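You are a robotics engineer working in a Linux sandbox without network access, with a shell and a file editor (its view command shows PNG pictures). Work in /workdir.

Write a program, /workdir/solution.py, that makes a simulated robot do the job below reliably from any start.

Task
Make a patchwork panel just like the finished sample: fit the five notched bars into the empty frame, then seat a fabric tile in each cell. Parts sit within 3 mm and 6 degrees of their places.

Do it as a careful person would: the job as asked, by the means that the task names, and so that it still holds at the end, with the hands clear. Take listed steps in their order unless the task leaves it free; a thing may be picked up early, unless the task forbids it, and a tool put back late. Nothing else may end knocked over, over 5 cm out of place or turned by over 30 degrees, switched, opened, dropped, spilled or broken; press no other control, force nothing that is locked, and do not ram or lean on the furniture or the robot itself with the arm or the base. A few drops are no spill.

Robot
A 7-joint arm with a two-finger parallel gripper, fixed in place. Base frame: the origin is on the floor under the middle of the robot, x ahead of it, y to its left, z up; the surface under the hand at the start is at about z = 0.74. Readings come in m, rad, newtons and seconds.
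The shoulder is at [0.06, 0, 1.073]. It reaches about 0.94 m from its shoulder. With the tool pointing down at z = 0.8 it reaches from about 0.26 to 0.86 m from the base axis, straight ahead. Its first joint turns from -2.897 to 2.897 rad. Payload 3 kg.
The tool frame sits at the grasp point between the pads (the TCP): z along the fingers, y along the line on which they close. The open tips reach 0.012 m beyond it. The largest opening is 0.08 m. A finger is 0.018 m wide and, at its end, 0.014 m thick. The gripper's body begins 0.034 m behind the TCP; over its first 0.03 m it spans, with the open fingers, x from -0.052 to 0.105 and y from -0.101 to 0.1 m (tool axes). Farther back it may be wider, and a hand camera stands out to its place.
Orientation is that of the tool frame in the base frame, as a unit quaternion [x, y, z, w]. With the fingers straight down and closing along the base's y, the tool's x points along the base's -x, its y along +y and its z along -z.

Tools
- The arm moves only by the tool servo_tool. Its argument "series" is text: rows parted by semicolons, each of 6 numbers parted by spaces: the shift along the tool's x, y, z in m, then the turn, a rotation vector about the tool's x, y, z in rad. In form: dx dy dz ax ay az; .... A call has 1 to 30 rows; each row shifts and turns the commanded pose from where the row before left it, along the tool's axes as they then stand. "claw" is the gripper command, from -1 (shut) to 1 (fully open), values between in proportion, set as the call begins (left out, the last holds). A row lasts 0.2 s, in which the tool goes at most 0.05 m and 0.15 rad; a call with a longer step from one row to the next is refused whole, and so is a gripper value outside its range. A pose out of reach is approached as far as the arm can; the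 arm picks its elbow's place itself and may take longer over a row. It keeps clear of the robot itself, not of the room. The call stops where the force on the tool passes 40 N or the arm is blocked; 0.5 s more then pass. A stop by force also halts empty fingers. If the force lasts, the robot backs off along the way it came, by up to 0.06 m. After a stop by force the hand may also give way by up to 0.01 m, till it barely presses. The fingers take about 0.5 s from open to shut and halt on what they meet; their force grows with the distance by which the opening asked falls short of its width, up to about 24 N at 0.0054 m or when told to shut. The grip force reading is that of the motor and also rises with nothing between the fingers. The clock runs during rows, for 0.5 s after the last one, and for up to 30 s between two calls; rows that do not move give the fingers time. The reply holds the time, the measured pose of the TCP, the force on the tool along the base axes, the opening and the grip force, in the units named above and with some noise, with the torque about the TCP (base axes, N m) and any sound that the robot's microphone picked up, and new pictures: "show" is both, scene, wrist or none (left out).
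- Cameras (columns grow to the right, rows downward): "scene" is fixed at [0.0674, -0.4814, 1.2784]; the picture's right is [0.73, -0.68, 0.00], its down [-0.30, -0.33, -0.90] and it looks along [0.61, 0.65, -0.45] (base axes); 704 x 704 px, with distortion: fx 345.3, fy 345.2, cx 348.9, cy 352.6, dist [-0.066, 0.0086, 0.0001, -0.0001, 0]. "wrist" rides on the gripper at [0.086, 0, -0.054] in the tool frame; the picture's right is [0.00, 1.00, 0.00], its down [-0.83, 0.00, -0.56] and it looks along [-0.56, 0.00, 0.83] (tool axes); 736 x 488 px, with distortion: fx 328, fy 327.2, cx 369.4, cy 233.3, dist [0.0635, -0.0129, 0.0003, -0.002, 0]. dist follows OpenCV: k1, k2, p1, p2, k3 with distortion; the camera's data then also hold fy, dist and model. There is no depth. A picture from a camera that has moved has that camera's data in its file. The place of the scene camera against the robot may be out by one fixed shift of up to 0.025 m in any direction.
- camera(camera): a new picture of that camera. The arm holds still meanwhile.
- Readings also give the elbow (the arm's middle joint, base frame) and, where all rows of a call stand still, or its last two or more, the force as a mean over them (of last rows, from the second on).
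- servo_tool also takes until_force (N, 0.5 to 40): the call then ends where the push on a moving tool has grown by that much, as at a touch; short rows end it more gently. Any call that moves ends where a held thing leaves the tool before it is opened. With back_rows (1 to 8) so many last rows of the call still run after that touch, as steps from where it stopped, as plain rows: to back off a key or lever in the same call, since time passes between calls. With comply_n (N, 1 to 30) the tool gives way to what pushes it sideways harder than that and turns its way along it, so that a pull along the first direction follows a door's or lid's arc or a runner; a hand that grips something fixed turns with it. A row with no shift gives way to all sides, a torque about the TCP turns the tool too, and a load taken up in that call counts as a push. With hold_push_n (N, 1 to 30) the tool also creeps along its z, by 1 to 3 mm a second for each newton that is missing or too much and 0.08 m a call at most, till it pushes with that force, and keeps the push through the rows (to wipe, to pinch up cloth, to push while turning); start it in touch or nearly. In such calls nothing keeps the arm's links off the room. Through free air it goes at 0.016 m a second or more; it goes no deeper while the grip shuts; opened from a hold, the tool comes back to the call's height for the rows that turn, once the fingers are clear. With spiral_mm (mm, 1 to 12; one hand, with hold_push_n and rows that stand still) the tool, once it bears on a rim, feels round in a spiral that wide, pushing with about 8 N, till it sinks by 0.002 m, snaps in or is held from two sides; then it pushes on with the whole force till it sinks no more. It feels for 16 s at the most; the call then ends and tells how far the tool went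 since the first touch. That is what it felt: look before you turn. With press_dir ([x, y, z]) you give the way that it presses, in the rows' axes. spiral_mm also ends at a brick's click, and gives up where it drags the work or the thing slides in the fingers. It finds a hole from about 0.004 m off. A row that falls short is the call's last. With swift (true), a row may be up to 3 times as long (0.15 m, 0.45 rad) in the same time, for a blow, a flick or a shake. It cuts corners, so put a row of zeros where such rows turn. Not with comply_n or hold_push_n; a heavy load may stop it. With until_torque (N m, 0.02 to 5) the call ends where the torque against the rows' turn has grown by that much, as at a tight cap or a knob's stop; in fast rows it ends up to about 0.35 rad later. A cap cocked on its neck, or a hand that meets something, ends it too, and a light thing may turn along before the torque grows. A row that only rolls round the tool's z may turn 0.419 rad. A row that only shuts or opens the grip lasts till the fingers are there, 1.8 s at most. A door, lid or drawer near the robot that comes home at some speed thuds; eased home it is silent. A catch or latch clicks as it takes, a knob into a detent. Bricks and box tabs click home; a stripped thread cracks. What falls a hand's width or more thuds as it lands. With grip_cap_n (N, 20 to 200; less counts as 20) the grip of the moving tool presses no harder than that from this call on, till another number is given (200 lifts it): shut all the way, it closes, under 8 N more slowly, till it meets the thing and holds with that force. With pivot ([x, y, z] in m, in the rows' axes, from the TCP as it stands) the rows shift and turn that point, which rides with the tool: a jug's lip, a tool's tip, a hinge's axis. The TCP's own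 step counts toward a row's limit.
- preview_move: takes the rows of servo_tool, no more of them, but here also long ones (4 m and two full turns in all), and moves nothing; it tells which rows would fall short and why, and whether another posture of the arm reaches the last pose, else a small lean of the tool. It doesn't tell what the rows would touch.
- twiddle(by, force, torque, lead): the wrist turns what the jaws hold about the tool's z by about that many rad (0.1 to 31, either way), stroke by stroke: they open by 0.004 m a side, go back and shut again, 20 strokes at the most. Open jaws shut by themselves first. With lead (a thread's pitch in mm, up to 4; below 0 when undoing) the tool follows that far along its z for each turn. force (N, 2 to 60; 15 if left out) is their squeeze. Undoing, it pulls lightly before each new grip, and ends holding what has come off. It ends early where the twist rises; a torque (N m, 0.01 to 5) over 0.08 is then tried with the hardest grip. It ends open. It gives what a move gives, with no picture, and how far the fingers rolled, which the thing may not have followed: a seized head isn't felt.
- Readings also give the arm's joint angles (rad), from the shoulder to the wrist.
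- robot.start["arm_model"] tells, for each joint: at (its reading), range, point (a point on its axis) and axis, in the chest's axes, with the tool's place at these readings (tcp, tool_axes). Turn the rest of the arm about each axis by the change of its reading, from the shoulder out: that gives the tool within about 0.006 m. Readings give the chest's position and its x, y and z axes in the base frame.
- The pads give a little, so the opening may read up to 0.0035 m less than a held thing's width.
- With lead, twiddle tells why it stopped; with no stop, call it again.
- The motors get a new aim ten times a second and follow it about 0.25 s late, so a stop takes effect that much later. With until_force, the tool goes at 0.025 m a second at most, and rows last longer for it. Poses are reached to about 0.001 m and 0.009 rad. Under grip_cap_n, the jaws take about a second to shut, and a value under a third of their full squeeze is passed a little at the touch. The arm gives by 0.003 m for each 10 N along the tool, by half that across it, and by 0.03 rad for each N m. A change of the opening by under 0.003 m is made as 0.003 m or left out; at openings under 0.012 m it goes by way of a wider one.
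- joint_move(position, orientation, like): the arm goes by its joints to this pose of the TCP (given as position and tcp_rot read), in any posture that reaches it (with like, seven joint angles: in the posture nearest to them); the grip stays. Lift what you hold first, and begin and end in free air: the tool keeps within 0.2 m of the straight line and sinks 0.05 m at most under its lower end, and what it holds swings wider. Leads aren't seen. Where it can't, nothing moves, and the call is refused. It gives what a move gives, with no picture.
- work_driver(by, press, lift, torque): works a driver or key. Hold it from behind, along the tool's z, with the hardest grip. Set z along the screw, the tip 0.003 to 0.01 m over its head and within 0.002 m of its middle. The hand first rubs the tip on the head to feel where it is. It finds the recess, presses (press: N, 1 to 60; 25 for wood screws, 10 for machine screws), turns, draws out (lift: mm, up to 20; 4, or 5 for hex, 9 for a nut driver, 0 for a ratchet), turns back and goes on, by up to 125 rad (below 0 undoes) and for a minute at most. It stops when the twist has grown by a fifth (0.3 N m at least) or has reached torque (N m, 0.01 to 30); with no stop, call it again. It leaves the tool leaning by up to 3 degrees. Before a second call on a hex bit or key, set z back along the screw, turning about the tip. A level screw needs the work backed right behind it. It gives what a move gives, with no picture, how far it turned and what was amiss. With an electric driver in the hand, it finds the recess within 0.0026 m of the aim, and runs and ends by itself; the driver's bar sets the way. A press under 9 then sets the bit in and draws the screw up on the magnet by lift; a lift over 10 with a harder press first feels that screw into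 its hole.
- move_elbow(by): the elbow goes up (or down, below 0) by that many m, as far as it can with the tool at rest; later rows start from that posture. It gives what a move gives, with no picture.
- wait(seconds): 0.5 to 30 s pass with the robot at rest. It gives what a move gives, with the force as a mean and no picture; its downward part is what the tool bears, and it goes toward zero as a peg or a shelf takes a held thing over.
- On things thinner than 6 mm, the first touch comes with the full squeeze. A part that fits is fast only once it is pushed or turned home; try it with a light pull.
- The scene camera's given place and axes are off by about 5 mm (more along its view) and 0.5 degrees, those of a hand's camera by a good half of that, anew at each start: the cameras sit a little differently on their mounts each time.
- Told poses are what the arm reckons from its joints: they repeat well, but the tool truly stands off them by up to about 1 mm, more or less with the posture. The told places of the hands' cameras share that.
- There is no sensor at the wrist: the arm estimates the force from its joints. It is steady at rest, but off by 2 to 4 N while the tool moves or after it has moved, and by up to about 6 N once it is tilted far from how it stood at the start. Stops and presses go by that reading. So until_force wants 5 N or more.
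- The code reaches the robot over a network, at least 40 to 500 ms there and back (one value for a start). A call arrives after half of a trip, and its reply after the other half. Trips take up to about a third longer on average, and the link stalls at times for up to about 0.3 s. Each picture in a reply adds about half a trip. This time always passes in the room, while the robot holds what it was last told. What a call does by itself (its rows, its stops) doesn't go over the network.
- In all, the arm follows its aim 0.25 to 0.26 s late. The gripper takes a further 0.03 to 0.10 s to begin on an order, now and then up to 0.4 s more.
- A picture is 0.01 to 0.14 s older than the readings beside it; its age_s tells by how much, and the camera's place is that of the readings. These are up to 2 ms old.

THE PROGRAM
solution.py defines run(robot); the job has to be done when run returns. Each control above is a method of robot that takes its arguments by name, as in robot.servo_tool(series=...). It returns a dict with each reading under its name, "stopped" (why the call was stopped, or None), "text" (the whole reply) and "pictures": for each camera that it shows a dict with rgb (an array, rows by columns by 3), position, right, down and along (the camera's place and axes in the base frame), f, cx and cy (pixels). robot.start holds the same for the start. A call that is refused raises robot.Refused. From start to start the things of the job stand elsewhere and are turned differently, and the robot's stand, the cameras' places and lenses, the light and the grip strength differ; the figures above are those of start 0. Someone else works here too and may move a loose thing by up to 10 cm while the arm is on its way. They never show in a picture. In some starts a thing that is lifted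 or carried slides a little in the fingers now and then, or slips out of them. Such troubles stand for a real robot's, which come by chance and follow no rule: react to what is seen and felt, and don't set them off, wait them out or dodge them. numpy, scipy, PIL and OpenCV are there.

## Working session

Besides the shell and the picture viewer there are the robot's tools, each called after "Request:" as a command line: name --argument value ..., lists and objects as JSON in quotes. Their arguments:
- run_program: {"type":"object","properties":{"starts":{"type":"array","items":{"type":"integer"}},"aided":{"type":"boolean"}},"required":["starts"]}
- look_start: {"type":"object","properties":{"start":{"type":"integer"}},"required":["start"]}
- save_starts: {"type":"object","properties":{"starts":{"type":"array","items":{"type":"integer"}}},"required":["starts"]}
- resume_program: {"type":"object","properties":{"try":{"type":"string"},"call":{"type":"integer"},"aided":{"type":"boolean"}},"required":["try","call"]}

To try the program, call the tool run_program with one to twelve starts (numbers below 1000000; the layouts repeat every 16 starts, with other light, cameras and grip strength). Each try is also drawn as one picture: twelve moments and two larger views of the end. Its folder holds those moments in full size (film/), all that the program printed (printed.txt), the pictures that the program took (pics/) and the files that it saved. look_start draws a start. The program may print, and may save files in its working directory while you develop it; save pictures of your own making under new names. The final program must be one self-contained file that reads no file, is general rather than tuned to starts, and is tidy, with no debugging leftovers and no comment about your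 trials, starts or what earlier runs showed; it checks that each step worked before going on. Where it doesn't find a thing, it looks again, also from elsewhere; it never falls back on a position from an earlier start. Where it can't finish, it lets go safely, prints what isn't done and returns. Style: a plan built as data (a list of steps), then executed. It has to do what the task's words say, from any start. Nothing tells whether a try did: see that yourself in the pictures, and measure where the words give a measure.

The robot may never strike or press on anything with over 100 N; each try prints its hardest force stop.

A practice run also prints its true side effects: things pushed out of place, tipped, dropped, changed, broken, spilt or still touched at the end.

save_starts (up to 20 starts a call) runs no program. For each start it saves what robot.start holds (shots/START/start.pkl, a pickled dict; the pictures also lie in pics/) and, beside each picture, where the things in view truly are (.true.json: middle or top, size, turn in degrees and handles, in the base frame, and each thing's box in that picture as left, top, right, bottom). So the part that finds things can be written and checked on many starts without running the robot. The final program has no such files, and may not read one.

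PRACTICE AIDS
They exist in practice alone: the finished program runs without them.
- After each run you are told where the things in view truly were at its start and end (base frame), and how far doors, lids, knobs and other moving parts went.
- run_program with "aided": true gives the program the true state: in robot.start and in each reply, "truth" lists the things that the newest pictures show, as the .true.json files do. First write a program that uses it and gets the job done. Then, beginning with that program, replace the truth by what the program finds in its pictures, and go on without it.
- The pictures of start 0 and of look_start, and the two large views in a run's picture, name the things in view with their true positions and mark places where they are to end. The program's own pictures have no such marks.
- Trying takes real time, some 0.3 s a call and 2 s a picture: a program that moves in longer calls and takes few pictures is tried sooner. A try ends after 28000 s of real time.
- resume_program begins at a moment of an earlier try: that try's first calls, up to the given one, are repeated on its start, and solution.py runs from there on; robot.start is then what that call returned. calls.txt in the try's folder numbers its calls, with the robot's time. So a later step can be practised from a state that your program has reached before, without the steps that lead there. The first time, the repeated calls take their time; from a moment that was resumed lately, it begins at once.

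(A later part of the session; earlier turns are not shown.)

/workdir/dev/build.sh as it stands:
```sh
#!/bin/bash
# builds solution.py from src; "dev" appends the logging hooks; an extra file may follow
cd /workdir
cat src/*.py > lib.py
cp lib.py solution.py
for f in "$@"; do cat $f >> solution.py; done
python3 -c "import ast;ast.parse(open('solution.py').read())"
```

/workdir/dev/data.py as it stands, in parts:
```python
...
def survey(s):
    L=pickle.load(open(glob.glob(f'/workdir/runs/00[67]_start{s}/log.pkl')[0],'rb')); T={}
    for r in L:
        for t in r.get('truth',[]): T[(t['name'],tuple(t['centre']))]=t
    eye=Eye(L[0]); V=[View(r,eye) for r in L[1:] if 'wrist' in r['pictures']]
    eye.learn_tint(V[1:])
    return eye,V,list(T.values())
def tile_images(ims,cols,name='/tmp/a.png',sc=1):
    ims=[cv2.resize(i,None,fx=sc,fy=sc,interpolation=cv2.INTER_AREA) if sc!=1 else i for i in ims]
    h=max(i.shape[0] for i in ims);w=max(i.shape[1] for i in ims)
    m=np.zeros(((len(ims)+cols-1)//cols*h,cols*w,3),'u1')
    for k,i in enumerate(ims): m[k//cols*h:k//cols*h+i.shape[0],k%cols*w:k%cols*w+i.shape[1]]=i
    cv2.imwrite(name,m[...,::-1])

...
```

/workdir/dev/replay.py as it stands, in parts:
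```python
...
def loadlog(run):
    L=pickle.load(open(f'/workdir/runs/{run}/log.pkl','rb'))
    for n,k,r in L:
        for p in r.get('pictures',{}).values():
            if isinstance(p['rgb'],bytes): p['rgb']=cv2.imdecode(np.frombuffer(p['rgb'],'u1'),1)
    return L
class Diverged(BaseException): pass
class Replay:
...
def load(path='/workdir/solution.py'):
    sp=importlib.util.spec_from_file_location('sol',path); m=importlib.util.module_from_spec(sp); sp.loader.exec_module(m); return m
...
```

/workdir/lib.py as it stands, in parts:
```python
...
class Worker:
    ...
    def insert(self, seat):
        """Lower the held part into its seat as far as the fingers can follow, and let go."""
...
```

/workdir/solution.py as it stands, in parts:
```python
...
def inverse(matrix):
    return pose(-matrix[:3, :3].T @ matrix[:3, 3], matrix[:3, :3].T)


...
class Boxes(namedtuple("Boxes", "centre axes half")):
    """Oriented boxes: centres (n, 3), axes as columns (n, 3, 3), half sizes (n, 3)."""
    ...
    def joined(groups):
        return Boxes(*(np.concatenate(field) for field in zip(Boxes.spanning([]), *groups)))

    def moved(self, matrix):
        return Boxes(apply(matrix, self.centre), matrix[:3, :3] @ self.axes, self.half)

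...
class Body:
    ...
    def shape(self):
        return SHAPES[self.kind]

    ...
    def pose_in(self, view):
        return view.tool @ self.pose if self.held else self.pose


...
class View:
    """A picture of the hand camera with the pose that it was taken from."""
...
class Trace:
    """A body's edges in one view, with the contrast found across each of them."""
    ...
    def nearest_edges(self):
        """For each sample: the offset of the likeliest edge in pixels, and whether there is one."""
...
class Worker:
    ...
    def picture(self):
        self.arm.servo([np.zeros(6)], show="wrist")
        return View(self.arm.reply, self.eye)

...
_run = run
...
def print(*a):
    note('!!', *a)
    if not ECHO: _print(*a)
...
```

```bash
cd /workdir && cut -c1-150 runs/013_start0/trace.txt | awk '$1>=286 && $1<400' | grep -v "16\.\|17\.\|18\.\|19\." | head -40; cat > dev/pics.py <<'E'
# python3 dev/pics.py RUN i j k ... [scale] : pictures at (or just before) these calls
import sys; sys.path.insert(0,'dev')
from data import *
L=loadlog(sys.argv[1]); ims=[]; sc=1
for a in sys.argv[2:]:
    if '.' in a: sc=float(a); continue
    i=int(a)
    while 'wrist' not in L[i][2].get('pictures',{}): i-=1
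    im=(255*(np.asarray(L[i][2]['pictures']['wrist']['rgb'])/255.)**.75).astype('u1'); cv2.putText(im,str(i),(5,20),0,.7,(0,255,0),2); ims.append(im)
tile_images(ims,2 if len(ims)<5 else 3,sc=sc)
E
python3 dev/pics.py 013_start0 205 225 270 272
```

```text
 288   STOP stopped in row 6: the force on the tool changed by as much as was asked; the commanded pose now lies on the ro [0.0, 1.1, 2.6] 0.0471
 289   sight -> 0.92 0.76 [-0.3 -0.9 13.4 | -13 5 6] hand [0.0 -0.1 0.1 | 1 0 -6] F[0.1, 1.1, 2.2]
 299   STOP stopped in row 6: the force on the tool changed by as much as was asked; the commanded pose now lies on the ro [0.8, 0.4, 2.8] 0.0471
 300   sight -> 0.87 0.79 [-0.2 -0.1 12.7 | -13 -1 4] hand [-0.0 -0.1 0.2 | -0 -0 -5] F[0.6, 0.2, 2.2]
 301 !! two-colour tile in row 3, column 3: the part does not go in
 301 recover
 302  park
 303   STOP stopped in row 5: the held thing left the tool; the commanded pose is now the measured one [3.7, 0.7, 1.4] 0.0
 303 !! two-colour tile in row 3, column 3: the arm was stopped: stopped in row 5: the held thing left the tool; the commanded pose is now the measure
 303 recover
 303  take_stock
 306   update gone new yellow(0.411 0.290 0.740 22)
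 306   survey
 323 fit two-colour
 323  pick two-colour(0.647 -0.150 0.740 -52) grip([ 0.  0. 28.] o64 s0 l0)
 333   measure_held -> 0.84 w47.1 [-0.7 -0.2 -1.5 | 0 8 1]
 333  insert
 337   sight -> 0.90 0.96 [0.2 1.9 40.4 | -2 8 1] hand [-0.2 0.1 -0.2 | 0 8 2] F[1.7, -0.7, 0.7]
 341   sight -> 0.96 0.83 [-0.6 -0.6 1.7 | -5 -29 3] hand [-0.1 -0.1 0.1 | 1 -23 1] F[0.4, -1.2, 1.3]
 341   let_go 0.05
 345  seated -> True 0.87 [-0.9 0.0 1.6 | 6 -21 -8]
 345 fit two-colour
 345  pick two-colour(0.675 -0.273 0.740 -172) grip([ 0.  0. 28.] o64 s0 l0)
 357   measure_held -> 0.87 w47.1 [-0.6 -0.2 -0.7 | -0 -0 -1]
 357  insert
 359   sight -> 0.88 0.77 [-0.8 0.9 40.5 | -0 1 -1] hand [-0.0 -0.0 -0.0 | -0 3 0] F[1.9, -0.5, -2.2]
 366   STOP stopped in row 8: the force on the tool changed by as much as was asked; the commanded pose now lies on the ro [1.7, 2.6, 0.9] 0.0471
 367   sight -> 0.87 0.83 [-0.2 0.4 11.7 | 3 -8 2] hand [0.8 -0.2 0.5 | -1 -5 0] F[3.0, 3.8, 1.3]
 370   STOP stopped in row 7: the force on the tool changed by as much as was asked; the commanded pose now lies on the ro [1.0, 2.6, -1.5] 0.0471
 371   sight -> 0.39 0.83 [-1.7 -0.2 11.1 | 1 -68 -1] hand [-1.1 -0.5 0.2 | -2 -67 -4] F[1.4, 3.0, -1.5]
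 373   sight -> 0.88 0.89 [-0.6 0.2 20.2 | 2 -3 -3] hand [0.0 -0.0 0.0 | -2 1 -1] F[2.3, 1.1, -2.1]
 376   STOP stopped in row 6: the force on the tool changed by as much as was asked; the commanded pose now lies on the ro [1.1, -0.7, 1.3] 0.0471
 377   sight -> 0.91 0.87 [0.7 -0.2 12.1 | -9 -11 4] hand [0.7 -0.2 0.6 | -2 -12 1] F[1.6, -0.3, 1.6]
 382   STOP stopped in row 7: the force on the tool changed by as much as was asked; the commanded pose now lies on the ro [2.6, 2.2, 0.5] 0.0471
 383   sight -> 0.87 0.85 [0.6 0.0 11.7 | 3 -21 0] hand [0.6 -0.3 0.6 | -3 -17 -1] F[2.8, 2.5, 0.6]
 384 !! two-colour tile in row 1, column 2: the part does not go in
 384 recover
 385  park
 389   STOP stopped in row 6: the force on the tool changed by as much as was asked; the commanded pose now lies on the ro [1.5, -2.1, 3.5] 0.0471
 389   let_go 0.06
```

View /tmp/a.png

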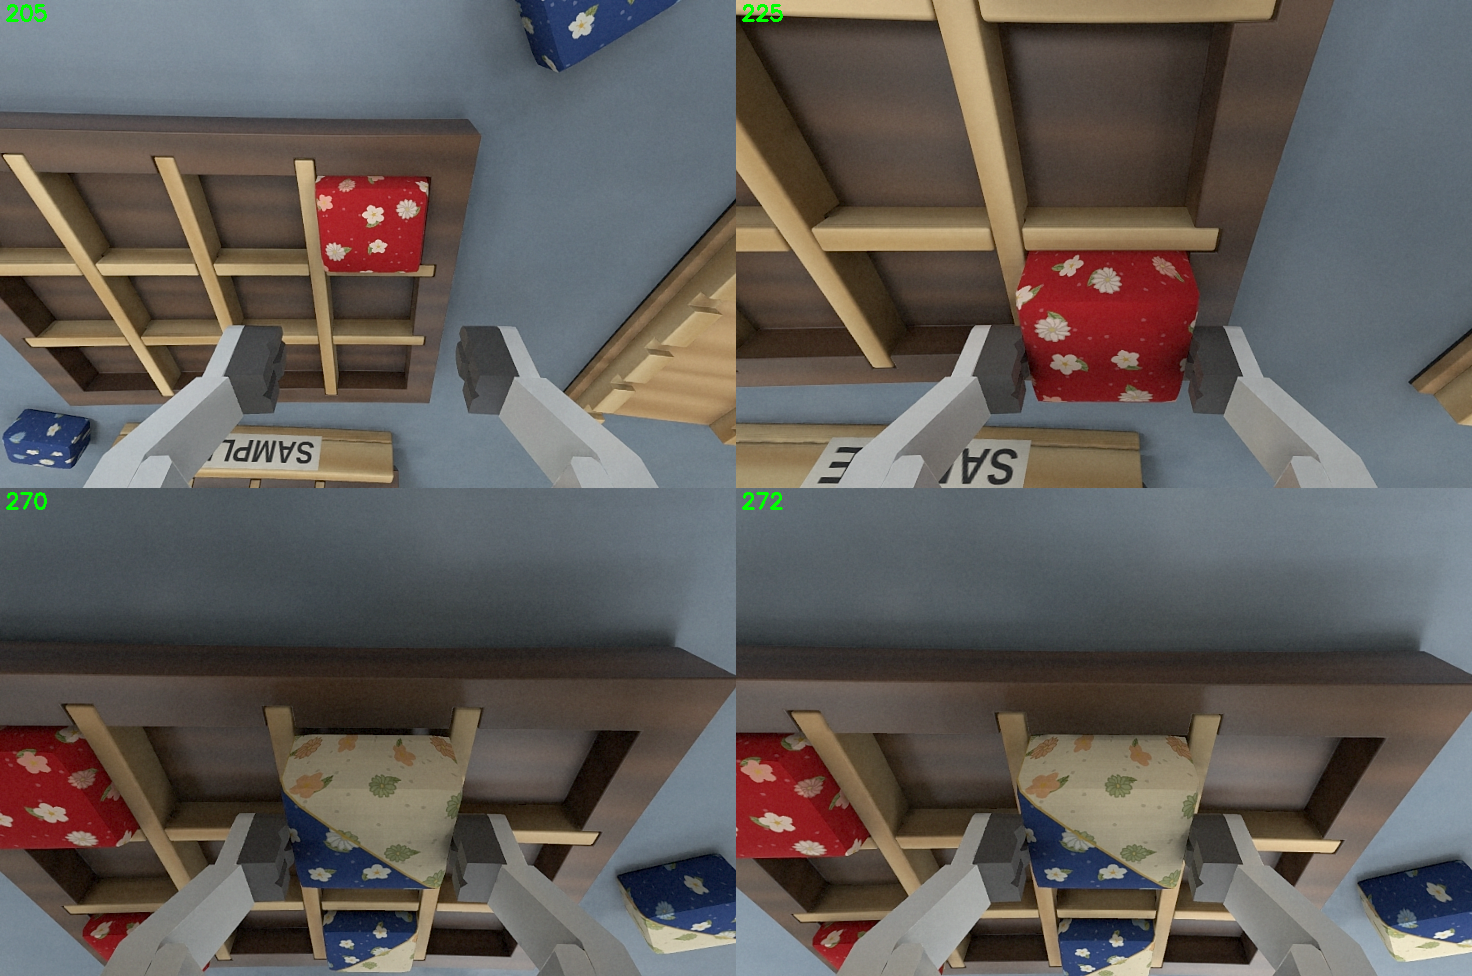

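```bash
cd /workdir && cat > dev/probe.py <<'E'
# replays a run and hands the worker to a callback after each sight
import sys; sys.path.insert(0,'dev')
import replay as R, numpy as np, cv2
from data import tile_images
def each_sight(run,cb,last=10**9,path='/workdir/solution.py',name='sight'):
    m=R.load(path); r=R.Replay(run); m.LOG=r; m._print=lambda *a:None; f=getattr(m.Worker,name)
    def g(w,*a):
        out=f(w,*a); cb(m,w,r.i,out,a)
        if r.i>=last: raise R.Diverged('done')
        return out
    setattr(m.Worker,name,g)
    try: m._run(r)
    except R.Diverged as e: print('stop',e)
def ov(m,view,bodies,sc=3,box=None):
    im=(255*(np.asarray(view.picture['rgb'])/255.)**.7).astype('u1'); im=cv2.resize(im,None,fx=sc,fy=sc,interpolation=cv2.INTER_CUBIC)
    for b in bodies:
        others=m.Boxes.joined([o.shape.boxes.moved(o.pose_in(view)) for o in bodies if o is not b])
        t=m.Trace(b,view,others,lambda j:2); o,f=t.nearest_edges()
        for p,oo,ff in zip(t.pixels,o,f):
            q=(p+0.5)*sc-0.5; cv2.circle(im,(int(q[0]*16),int(q[1]*16)),20,(0,255,0) if ff and abs(oo)<1 else (255,0,255),-1,cv2.LINE_AA,4)
    return im if box is None else im[box[2]*sc:box[3]*sc,box[0]*sc:box[1]*sc]
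E
cp solution.py bak/sol_013.py; cat > /tmp/v.py <<'E'
from probe import *
import pickle
S={}
def cb(m,w,i,out,a):
    S[i]=(w.eye.mount,w.held.kind,w.held.pose,out[1]@m.inverse(a[0]),a[0],[(b.kind,b.seat) for b in w.scene.bodies if b.seat is not None])
    if i in (270,278,289,367): ims.append(ov(m,m.View(w.arm.reply,w.eye),[b for b in w.scene.bodies if b.seat is not None or b.held or b.kind=='frame'],3,(250,490,200,430)))
ims=[]
each_sight('013_start0',cb,700)
pickle.dump(S,open('/tmp/s0.pkl','wb'))
tile_images(ims,2)
E
time PYTHONPATH=dev python3 /tmp/v.py
```

```text
Traceback (most recent call last):
  File "/tmp/v.py", line 1, in <module>
    from probe import *
  File "/workdir/dev/probe.py", line 3, in <module>
    import replay as R, numpy as np, cv2
  File "/workdir/dev/replay.py", line 3, in <module>
    import cv2
ModuleNotFoundError: No module named 'cv2'

real	0m0.088s
user	0m0.125s
sys	0m0.013s
```

View /tmp/a.png

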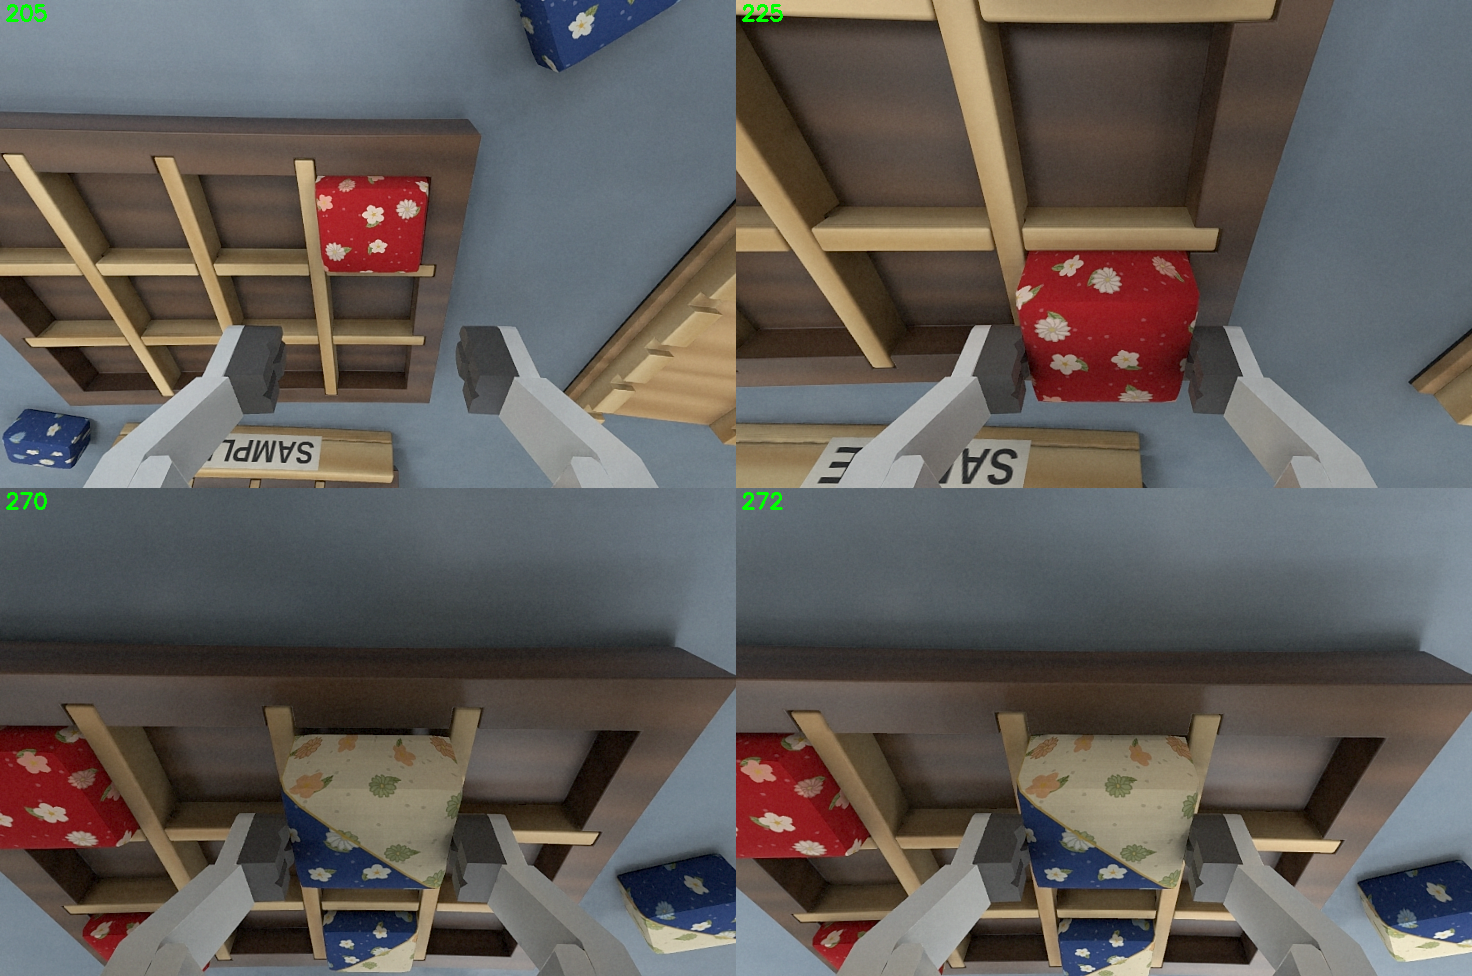

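```bash
cd /workdir && sed -i '1i import sys; sys.path.insert(0,"dev")' /tmp/v.py && time python3 /tmp/v.py
```

```text
Traceback (most recent call last):
  File "/tmp/v.py", line 9, in <module>
    each_sight('013_start0',cb,700)
    ~~~~~~~~~~^^^^^^^^^^^^^^^^^^^^^
  File "/workdir/dev/probe.py", line 12, in each_sight
    try: m._run(r)
         ~~~~~~^^^
  File "/workdir/solution.py", line 1348, in run
    persist(worker, "finding the parts", worker.explore)
    ~~~~~~~^^^^^^^^^^^^^^^^^^^^^^^^^^^^^^^^^^^^^^^^^^^^^
  File "/workdir/solution.py", line 1340, in persist
    return action(*arguments)
  File "/workdir/solution.py", line 1382, in g
    if before: note(name, *filter(None, map(_short, a)))
               ~~~~^^^^^^^^^^^^^^^^^^^^^^^^^^^^^^^^^^^^^
  File "/workdir/solution.py", line 1371, in note
    _lines.append('%4d %s%s' % (getattr(LOG, 'i', None) or len(LOG) - 1, ' ' * _depth[0], ' '.join(map(str, a))))
                                                           ~~~^^^^^
TypeError: object of type 'Replay' has no len()

real	0m2.795s
user	0m2.671s
sys	0m0.285s
```

View /tmp/a.png

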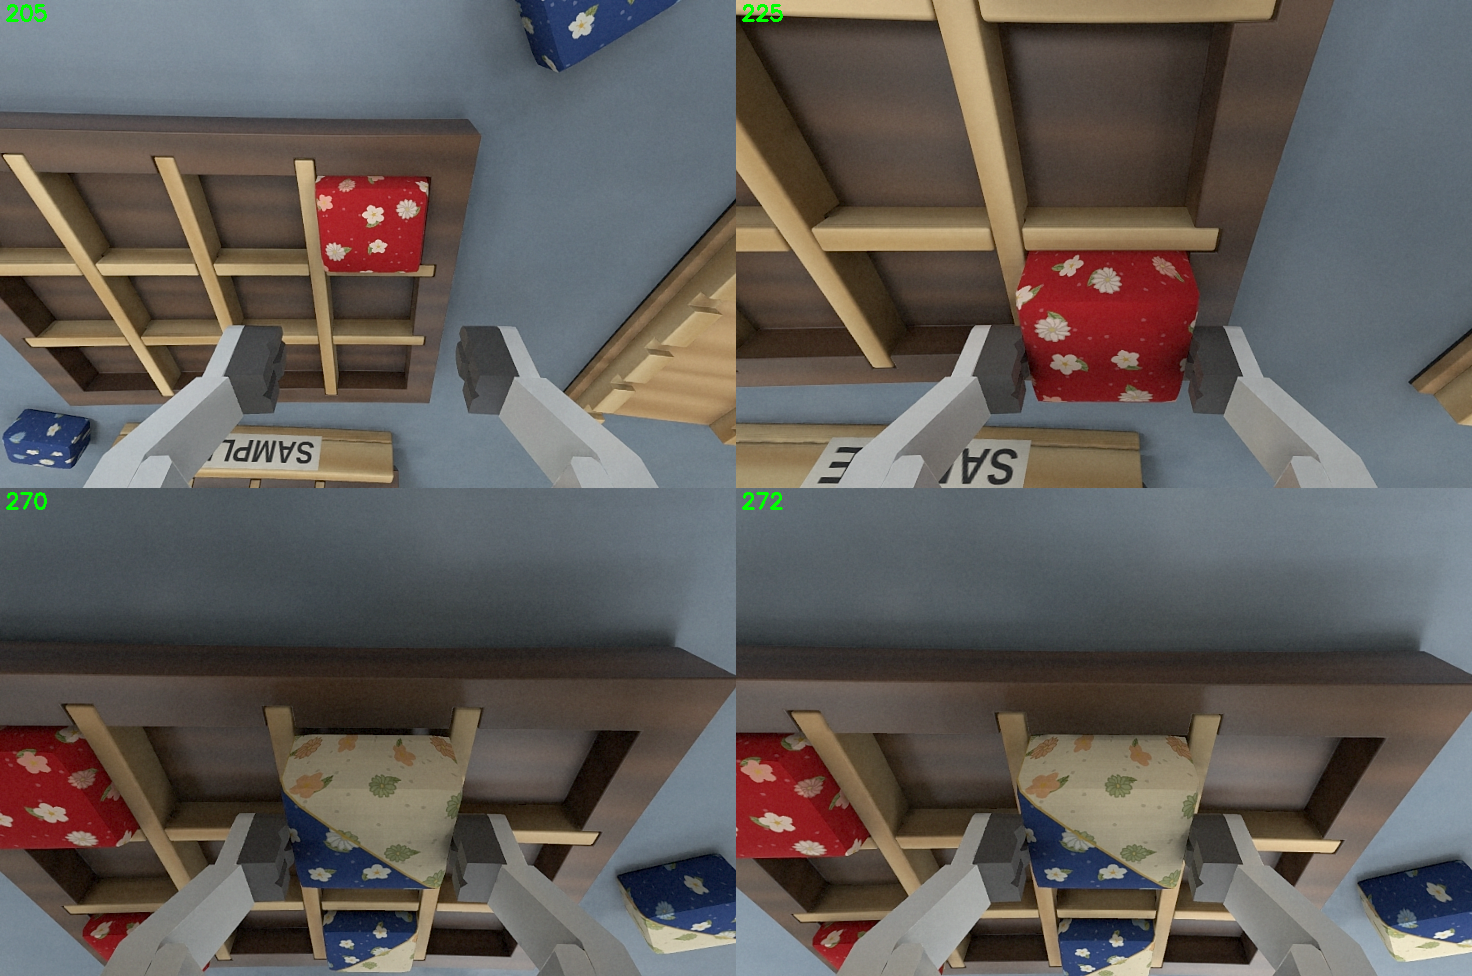

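```bash
cd /workdir && sed -i "s/(getattr(LOG, 'i', None) or len(LOG) - 1,/(len(LOG) - 1 if isinstance(LOG, list) else LOG.i,/" dev/hook.py && dev/build.sh dev/hook.py && rm /tmp/a.png && time python3 /tmp/v.py && ls -la /tmp/a.png
```

```text
Traceback (most recent call last):
  File "/tmp/v.py", line 9, in <module>
    each_sight('013_start0',cb,700)
    ~~~~~~~~~~^^^^^^^^^^^^^^^^^^^^^
  File "/workdir/dev/probe.py", line 12, in each_sight
    try: m._run(r)
         ~~~~~~^^^
  File "/workdir/solution.py", line 1352, in run
    persist(worker, step.name, worker.fit, step.kind, step.seat)
    ~~~~~~~^^^^^^^^^^^^^^^^^^^^^^^^^^^^^^^^^^^^^^^^^^^^^^^^^^^^^
  File "/workdir/solution.py", line 1343, in persist
    raise Trouble(f"gave up on: {name}")
sol.Trouble: gave up on: two-colour tile in row 3, column 2

real	0m42.018s
user	1m6.806s
sys	0m0.890s
```

```bash
cd /workdir && sed -i 's/except R.Diverged as e/except (R.Diverged,m.Trouble) as e/' dev/probe.py && python3 /tmp/v.py && ls -la /tmp/a.png
```

```text
stop gave up on: two-colour tile in row 3, column 2
-rw-r--r-- 1 agent agent 2227181 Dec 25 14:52 /tmp/a.png
```

View /tmp/a.png

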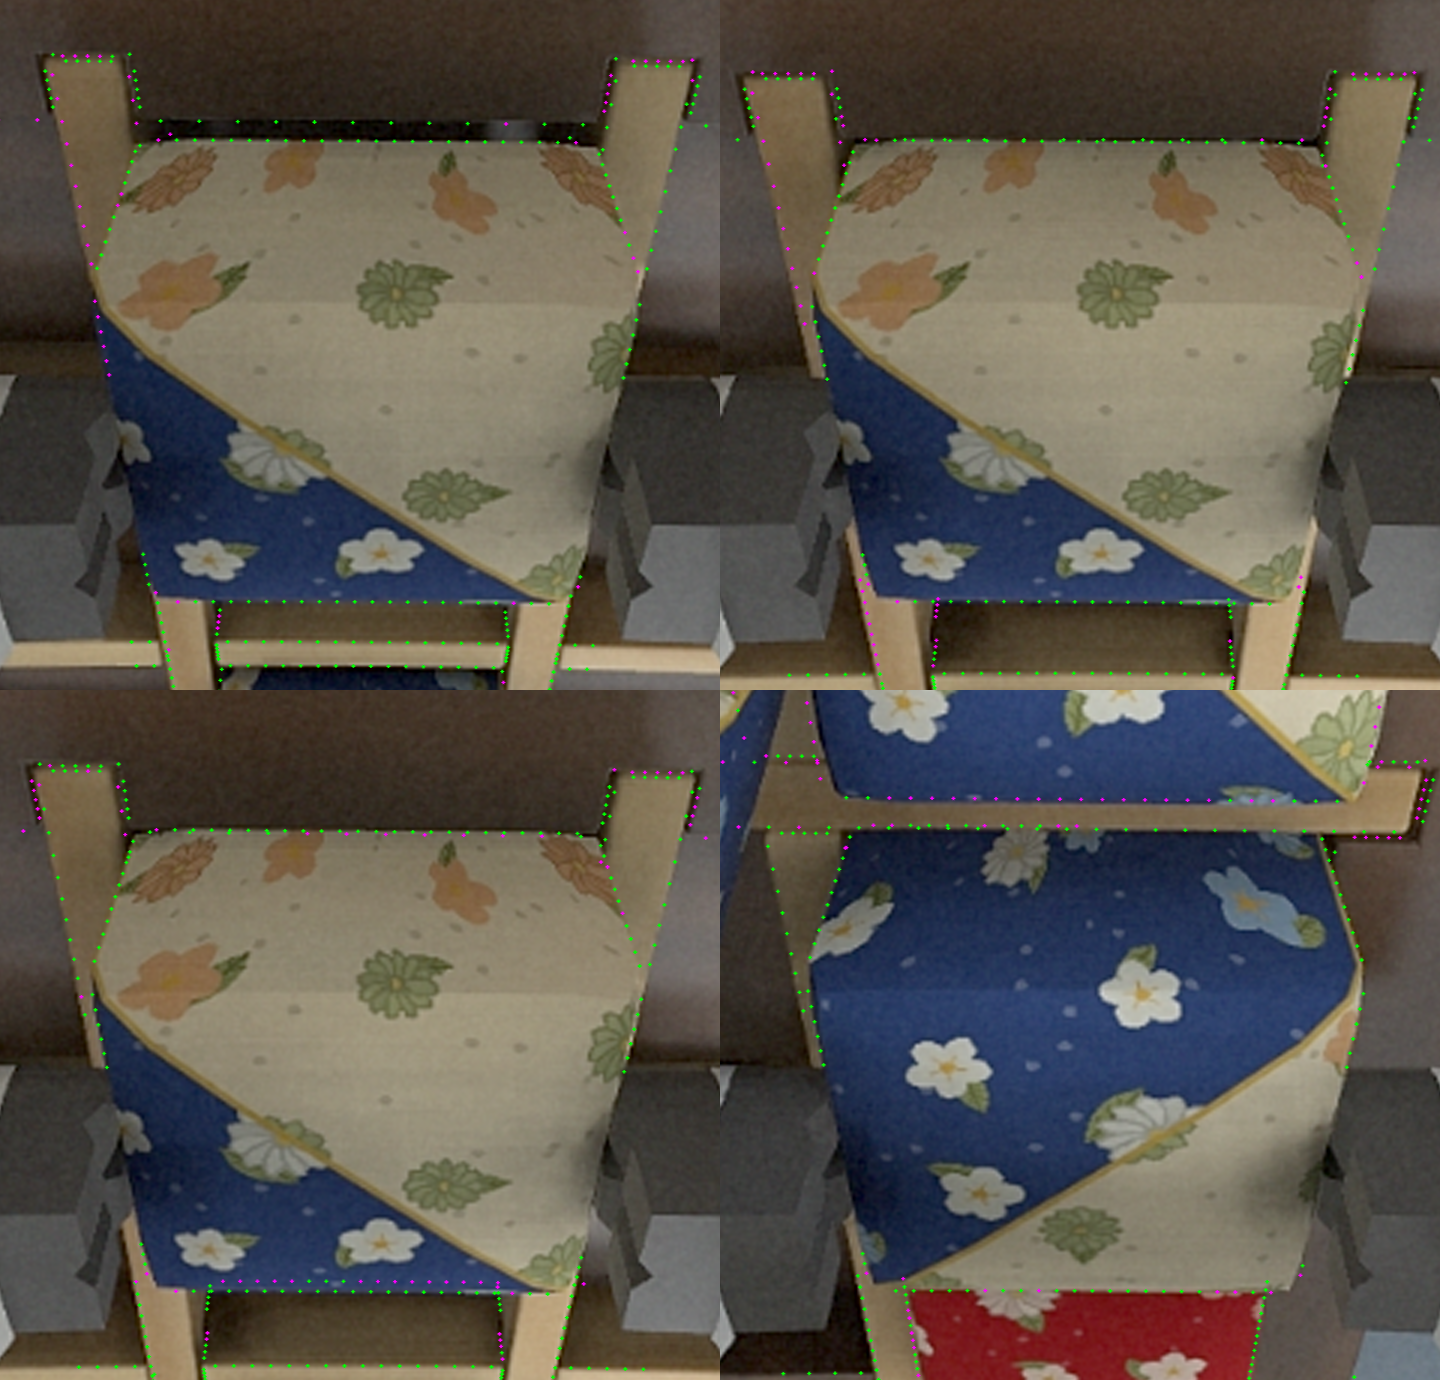

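```bash
cd /workdir && ls && wc -l src/*.py && cat src/a_core.py src/b_shapes.py
```

```text
bak
crop.py
dev
lib.py
pics
runs
shots
solution.py
src
start0
summ.py
  153 src/a_core.py
  179 src/b_shapes.py
   99 src/c_view.py
  134 src/d_fit.py
  222 src/e_scene.py
  140 src/f_arm.py
   77 src/g_grips.py
  311 src/h_work.py
   39 src/i_plan.py
 1354 total
"""Build a patchwork panel like the sample: five lattice bars, then twelve tiles.

The hand camera surveys the table, reads the sample and calibrates itself on
the frame.  The plan is a list of steps; each step finds its part afresh, picks
it up, measures it in the fingers, lines it up with its place and checks the
result.  Lengths are in metres, angles in radians, poses are 4 x 4 matrices.
"""
import itertools
from collections import Counter, namedtuple

import cv2
import numpy as np
from scipy.optimize import least_squares
from scipy.spatial.transform import Rotation

# ---------------------------------------------------------------- dimensions

TABLE_Z = 0.74
PITCH = 0.0572
COLUMNS, ROWS = 4, 3
FRAME_LENGTH, FRAME_WIDTH, FRAME_HEIGHT = 0.2568, 0.1996, 0.024
FRAME_FLOOR = 0.010
OPENING_LENGTH, OPENING_WIDTH = 0.2208, 0.1636
SLOT_WIDTH, SLOT_DEPTH = 0.0088, 0.008
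BAR_WIDTH, BAR_HEIGHT = 0.008, 0.014
BAR_LENGTH = {"long": 0.236, "short": 0.1788}
BAR_COUNT = {"long": ROWS - 1, "short": COLUMNS - 1}
TILE_SIDE, TILE_HEIGHT = 0.0475, 0.0245
TILE_SHOULDER, TILE_BROW, TILE_BROW_SIDE = 0.0211, 0.0227, 0.0447
RACK_LENGTH, RACK_WIDTH, RACK_PLATE, RACK_PITCH, RACK_SEAT = 0.2, 0.15, 0.006, 0.04, 0.015
RAIL_INNER, RAIL_OUTER, RAIL_TOP = 0.052, 0.068, 0.0205
SAMPLE_SLOPE = np.radians(60)

QUARTER = np.pi / 2
UP = np.array([0.0, 0.0, 1.0])


class Trouble(Exception):
    """A step did not work out; the message says what was seen or felt."""


# ------------------------------------------------------------------ geometry

def pose(position=(0, 0, 0), rotation=None):
    result = np.eye(4)
    result[:3, 3] = position
    if rotation is not None:
        result[:3, :3] = rotation
    return result


def flat_pose(x, y, z, yaw=0.0):
    c, s = np.cos(yaw), np.sin(yaw)
    return np.array([[c, -s, 0, x], [s, c, 0, y], [0, 0, 1, z], [0, 0, 0, 1]], float)


def twist_pose(twist):
    """The pose for a shift (first three numbers) and a rotation vector."""
    return pose(twist[:3], Rotation.from_rotvec(twist[3:]).as_matrix())


def pose_twist(matrix):
    return np.r_[matrix[:3, 3], Rotation.from_matrix(matrix[:3, :3]).as_rotvec()]


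def inverse(matrix):
    return pose(-matrix[:3, :3].T @ matrix[:3, 3], matrix[:3, :3].T)


def apply(matrix, points):
    return np.asarray(points, float) @ matrix[:3, :3].T + matrix[:3, 3]


def yaw_of(matrix):
    return np.arctan2(matrix[1, 0], matrix[0, 0])


def levelled(matrix, z):
    return flat_pose(*matrix[:2, 3], z, yaw_of(matrix))


def tilt_of(matrix):
    return np.arccos(np.clip(matrix[2, 2], -1, 1))


def wrap(angle, period=2 * np.pi):
    return (angle + period / 2) % period - period / 2


def unit(vectors):
    return vectors / np.maximum(np.linalg.norm(vectors, axis=-1, keepdims=True), 1e-12)


def grid(*axes):
    return np.stack(np.meshgrid(*axes, indexing="ij"), -1).reshape(-1, len(axes))


class Boxes(namedtuple("Boxes", "centre axes half")):
    """Oriented boxes: centres (n, 3), axes as columns (n, 3, 3), half sizes (n, 3)."""

    @staticmethod
    def spanning(spans):
        """Boxes from rows of (x0, x1, y0, y1, z0, z1)."""
        spans = np.array(spans, float).reshape(-1, 3, 2)
        return Boxes(spans.mean(2), np.tile(np.eye(3), (len(spans), 1, 1)),
                     abs(spans[..., 1] - spans[..., 0]) / 2)

    @staticmethod
    def joined(groups):
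        return Boxes(*(np.concatenate(field) for field in zip(Boxes.spanning([]), *groups)))

    def moved(self, matrix):
        return Boxes(apply(matrix, self.centre), matrix[:3, :3] @ self.axes, self.half)

    def grown(self, margin):
        return Boxes(self.centre, self.axes, self.half + margin)

    def chosen(self, which):
        return Boxes(self.centre[which], self.axes[which], self.half[which])

    def lattice(self, count=2):
        """For each box, count ** 3 points that fill it; by default its corners."""
        steps = grid(*[np.linspace(-1, 1, count)] * 3)
        return self.centre[:, None] + np.einsum("nij,nkj->nki", self.axes, steps * self.half[:, None])

    def hide(self, eye, points):
        """Which points have a box between them and the eye."""
        hidden = np.zeros(len(points), bool)
        for centre, axes, half in zip(*self):
            start, ray = (eye - centre) @ axes, (points - eye) @ axes + 1e-12
            first, second = (-half - start) / ray, (half - start) / ray
            enter, leave = np.minimum(first, second).max(1), np.maximum(first, second).min(1)
            hidden |= (enter < leave) & (enter < 1) & (leave > 0)
        return hidden

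    def gaps(self, other):
        """Separation of every pair of boxes (below 0: overlap), by separating axes."""
        offset = other.centre[None] - self.centre[:, None]
        result = (np.linalg.norm(offset, axis=2) - np.linalg.norm(self.half, axis=1)[:, None]
                  - np.linalg.norm(other.half, axis=1)[None])
        i, j = np.nonzero(result < 0.03)
        a, b = self.axes[i].transpose(0, 2, 1), other.axes[j].transpose(0, 2, 1)
        crossed = unit(np.cross(a[:, :, None], b[:, None]).reshape(-1, 9, 3))
        lines = np.concatenate([a, b, crossed], 1)
        apart = (abs(lines @ offset[i, j, :, None]) - abs(lines @ self.axes[i]) @ self.half[i, :, None]
                 - abs(lines @ other.axes[j]) @ other.half[j, :, None])[..., 0]
        result[i, j] = np.where(lines.any(2), apart, -1).max(1)
        return result


NOTHING = Boxes.spanning([])


# -------------------------------------------------------------------- shapes

class Shape:
    """Boxes (for collisions and occlusion) and sampled edges (for fitting).

    An edge is (start, end, normal of one face, normal of the other face).
    The samples of short edges weigh more, as they alone fix a bar's ends.
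    """

    def __init__(self, boxes, edges=(), spacing=0.004, rounding=0.0, outline_only=False):
        self.boxes, self.rounding, self.outline_only = boxes, rounding, outline_only
        rows, weights = [], []
        for start, end, first, second in (np.array(edge, float) for edge in edges):
            length = np.linalg.norm(end - start)
            count = max(5, round(length / spacing))
            inset = min(0.002 / length, 0.22)
            for share in np.linspace(inset, 1 - inset, count):
                rows.append([start + share * (end - start), unit(end - start), unit(first), unit(second)])
                weights.append(5 / count)
        self.weight = np.array(weights) ** 0.7
        self.point, self.tangent, self.first, self.second = np.reshape(rows, (-1, 4, 3)).transpose(1, 0, 2)


def mirrored(edges, *axes):
    """The edges together with their mirror images in the given axes."""
    edges = np.array(edges, float)
    for axis in axes:
        edges = np.concatenate([edges, edges * np.where(np.arange(3) == axis, -1, 1)])
    return list(edges)


def lattice_lines(cells):
    """Where the bars run between so many cells."""
    return (np.arange(1, cells) - cells / 2) * PITCH


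def stretches(length, gaps):
    """What is left of a line of this length between slots at the given places."""
    cuts = [-length / 2] + [gap + side * SLOT_WIDTH / 2 for gap in gaps for side in (-1, 1)] + [length / 2]
    return list(zip(cuts[::2], cuts[1::2]))


def frame_shape():
    """Origin on the table under the middle, x along the length."""
    def long_walls(length, width, inner_length, inner_width, cells):
        z, outer, inner = FRAME_HEIGHT, width / 2, inner_width / 2
        back, half = inner + SLOT_DEPTH, SLOT_WIDTH / 2
        edges = [((-length / 2, outer, z), (length / 2, outer, z), UP, (0, 1, 0))]
        for a, b in stretches(inner_length, lattice_lines(cells)):
            edges.append(((a, inner, z), (b, inner, z), UP, (0, -1, 0)))
        for x in lattice_lines(cells):
            edges.append(((x - half, back, z), (x + half, back, z), UP, (0, -1, 0)))
            edges += [((x + s * half, inner, z), (x + s * half, back, z), UP, (-s, 0, 0)) for s in (-1, 1)]
        spans = [(-length / 2, length / 2, s * back, s * outer, 0, z) for s in (-1, 1)]
        spans += [(a, b, s * inner, s * back, 0, z)
                  for a, b in stretches(length, lattice_lines(cells)) for s in (-1, 1)]
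        return np.array(mirrored(edges, 1)), np.array(spans)

    edges, spans = long_walls(FRAME_LENGTH, FRAME_WIDTH, OPENING_LENGTH, OPENING_WIDTH, COLUMNS)
    end_edges, end_spans = long_walls(FRAME_WIDTH, FRAME_LENGTH, OPENING_WIDTH, OPENING_LENGTH, ROWS)
    floor = (-FRAME_LENGTH / 2, FRAME_LENGTH / 2, -FRAME_WIDTH / 2, FRAME_WIDTH / 2, 0, FRAME_FLOOR)
    return Shape(Boxes.spanning([floor, *spans, *end_spans[:, [2, 3, 0, 1, 4, 5]]]),
                 [*edges, *end_edges[..., [1, 0, 2]]], spacing=0.004, rounding=0.0003)


def bar_shape(kind):
    """Origin under the middle, x along it; long bars are notched above, short ones below."""
    length, y, z = BAR_LENGTH[kind], BAR_WIDTH / 2, BAR_HEIGHT
    whole = [(-length / 2, length / 2)]
    cut = stretches(length, lattice_lines(COLUMNS if kind == "long" else ROWS))
    upper, lower = (cut, whole) if kind == "long" else (whole, cut)
    edges = []
    for pieces, level, outer, facing in ((upper, z / 2, z, UP), (lower, z / 2, 0, -UP)):
        for a, b in pieces:
            edges += mirrored([((a, y, outer), (b, y, outer), facing, (0, 1, 0))], 1)
            for x, side in ((a, -1), (b, 1)):
                edges.append(((x, -y, outer), (x, y, outer), facing, (side, 0, 0)))
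                edges += mirrored([((x, y, level), (x, y, outer), (side, 0, 0), (0, 1, 0))], 1)
    spans = [(a, b, -y, y, z / 2, z) for a, b in upper] + [(a, b, -y, y, 0, z / 2) for a, b in lower]
    return Shape(Boxes.spanning(spans), edges, spacing=0.003, rounding=0.0006)


def tile_shape():
    """Origin under the middle; the blue half of a two-colour tile lies toward (1, 1)."""
    side, top, low, high = TILE_SIDE / 2, TILE_BROW_SIDE / 2, TILE_SHOULDER, TILE_BROW
    bevel = np.array([high - low, 0, side - top])
    edges = np.array([((side, -side, 0), (side, side, 0), (1, 0, 0), -UP),
                      ((side, -side, low), (side, side, low), (1, 0, 0), bevel),
                      ((top, -top, high), (top, top, high), bevel, UP),
                      ((side, side, 0), (side, side, low), (1, 0, 0), (0, 1, 0))], float)
    turned = [edge @ flat_pose(0, 0, 0, k * QUARTER)[:3, :3].T for k in range(4) for edge in edges]
    return Shape(Boxes.spanning([(-side, side, -side, side, 0, low), (-0.018, 0.018, -0.018, 0.018, low, TILE_HEIGHT)]),
                 turned, spacing=0.002, outline_only=True)


def rack_shape():
    """Origin on the table under the middle; the bars lie along x, across two toothed rails."""
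    x, y, z = RACK_WIDTH / 2, RACK_LENGTH / 2, RACK_PLATE
    teeth = stretches(RACK_LENGTH, RACK_PITCH * np.arange(-2, 3))
    edges = [((x, -y, z), (x, y, z), UP, (1, 0, 0))]
    edges += mirrored([((0, y, z), (RAIL_INNER, y, z), UP, (0, 1, 0))], 1)
    edges += [((rail, a, RAIL_TOP), (rail, b, RAIL_TOP), UP, (side, 0, 0))
              for a, b in teeth for rail, side in ((RAIL_INNER, -1), (RAIL_OUTER, 1))]
    edges += mirrored([((RAIL_INNER, y, RAIL_TOP), (RAIL_OUTER, y, RAIL_TOP), UP, (0, 1, 0))], 1)
    spans = [(s * RAIL_INNER, s * RAIL_OUTER, a, b, 0, top)
             for a, b, top in [(-y, y, RACK_SEAT), *((a, b, RAIL_TOP) for a, b in teeth)] for s in (-1, 1)]
    return Shape(Boxes.spanning([(-x, x, -y, y, 0, z), *spans]), mirrored(edges, 0), rounding=0.0005)


# The sample panel on its easel, whose origin is on the table under the middle
# of its front edge, with x toward the back.  The panel's y runs up the slope.
PANEL_ON_EASEL = (pose((0.094, 0, 0.096), Rotation.from_euler("y", -SAMPLE_SLOPE).as_matrix())
                  @ flat_pose(0, 0, 0, -QUARTER))


def easel_shape():
    x, y = FRAME_LENGTH / 2, FRAME_WIDTH / 2
    stand = Boxes.spanning([(0, 0.184, -0.12, 0.12, 0, 0.008), (0, 0.02, -0.12, 0.12, 0, 0.037),
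                            (0.07, 0.184, -0.1, 0.1, 0, 0.05), (0.12, 0.16, -0.1, 0.1, 0, 0.14)])
    panel = Boxes.spanning([(-x, x, -y, y, 0, FRAME_HEIGHT), (-0.11, 0.11, -0.082, 0.082, 0, 0.035)])
    rim = mirrored([((0, y, FRAME_HEIGHT), (x, y, FRAME_HEIGHT), UP, (0, 1, 0)),
                    ((x, -y, FRAME_HEIGHT), (x, y, FRAME_HEIGHT), UP, (1, 0, 0))], 0)
    turn = PANEL_ON_EASEL[:3, :3].T
    edges = [(*apply(PANEL_ON_EASEL, edge[:2]), *(edge[2:] @ turn)) for edge in rim]
    edges.append(((0, -0.12, 0), (0, 0.12, 0), (-1, 0, 0), -UP))
    return Shape(Boxes.joined([stand, panel.moved(PANEL_ON_EASEL)]), edges)


def finger_boxes(opening):
    """The fingers in the tool frame: tips first, then their shanks."""
    gap = opening / 2
    parts = [(0.009, 0, 0.014, -0.006, 0.012), (0.0105, 0.005, 0.02, -0.016, -0.006),
             (0.0105, 0.009, 0.0265, -0.036, -0.016)]
    return Boxes.spanning([(-x, x, s * (gap + inner), s * (gap + outer), low, high)
                           for x, inner, outer, low, high in parts for s in (-1, 1)])


HAND = Boxes.spanning([
    (-0.019, 0.019, -0.095, 0.095, -0.044, -0.034),  # underside of the palm
    (-0.025, 0.025, -0.103, 0.101, -0.07, -0.044),   # palm
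    (-0.032, 0.032, -0.105, 0.101, -0.13, -0.07),    # back of the hand
    (-0.053, -0.02, -0.025, 0.025, -0.095, -0.04),   # block opposite the camera
    (0.07, 0.111, -0.018, 0.018, -0.082, -0.041),    # camera
    (0.02, 0.08, -0.008, 0.008, -0.105, -0.062),     # camera boom
    (-0.055, 0.055, -0.075, 0.095, -0.28, -0.13)])   # wrist

TILE_KINDS = ("red", "yellow", "blue", "two-colour")
SHAPES = {"frame": frame_shape(), "rack": rack_shape(), "easel": easel_shape(),
          **{kind: bar_shape(kind) for kind in BAR_LENGTH}, **dict.fromkeys(TILE_KINDS, tile_shape())}


class Body:
    """A thing on the table.  While it is held, its pose is in the tool frame."""

    def __init__(self, kind, matrix):
        self.kind, self.pose, self.held = kind, matrix, False
        self.seat = None       # its pose in the frame, once it is fitted
        self.last_view = None  # the view in which it was last measured

    @property
    def shape(self):
        return SHAPES[self.kind]

    @property
    def is_bar(self):
        return self.kind in BAR_LENGTH

    @property
    def xy(self):
        return self.pose[:2, 3]

    def pose_in(self, view):
        return view.tool @ self.pose if self.held else self.pose


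def boxes_of(bodies):
    return Boxes.joined([body.shape.boxes.moved(body.pose) for body in bodies if not body.held])
```

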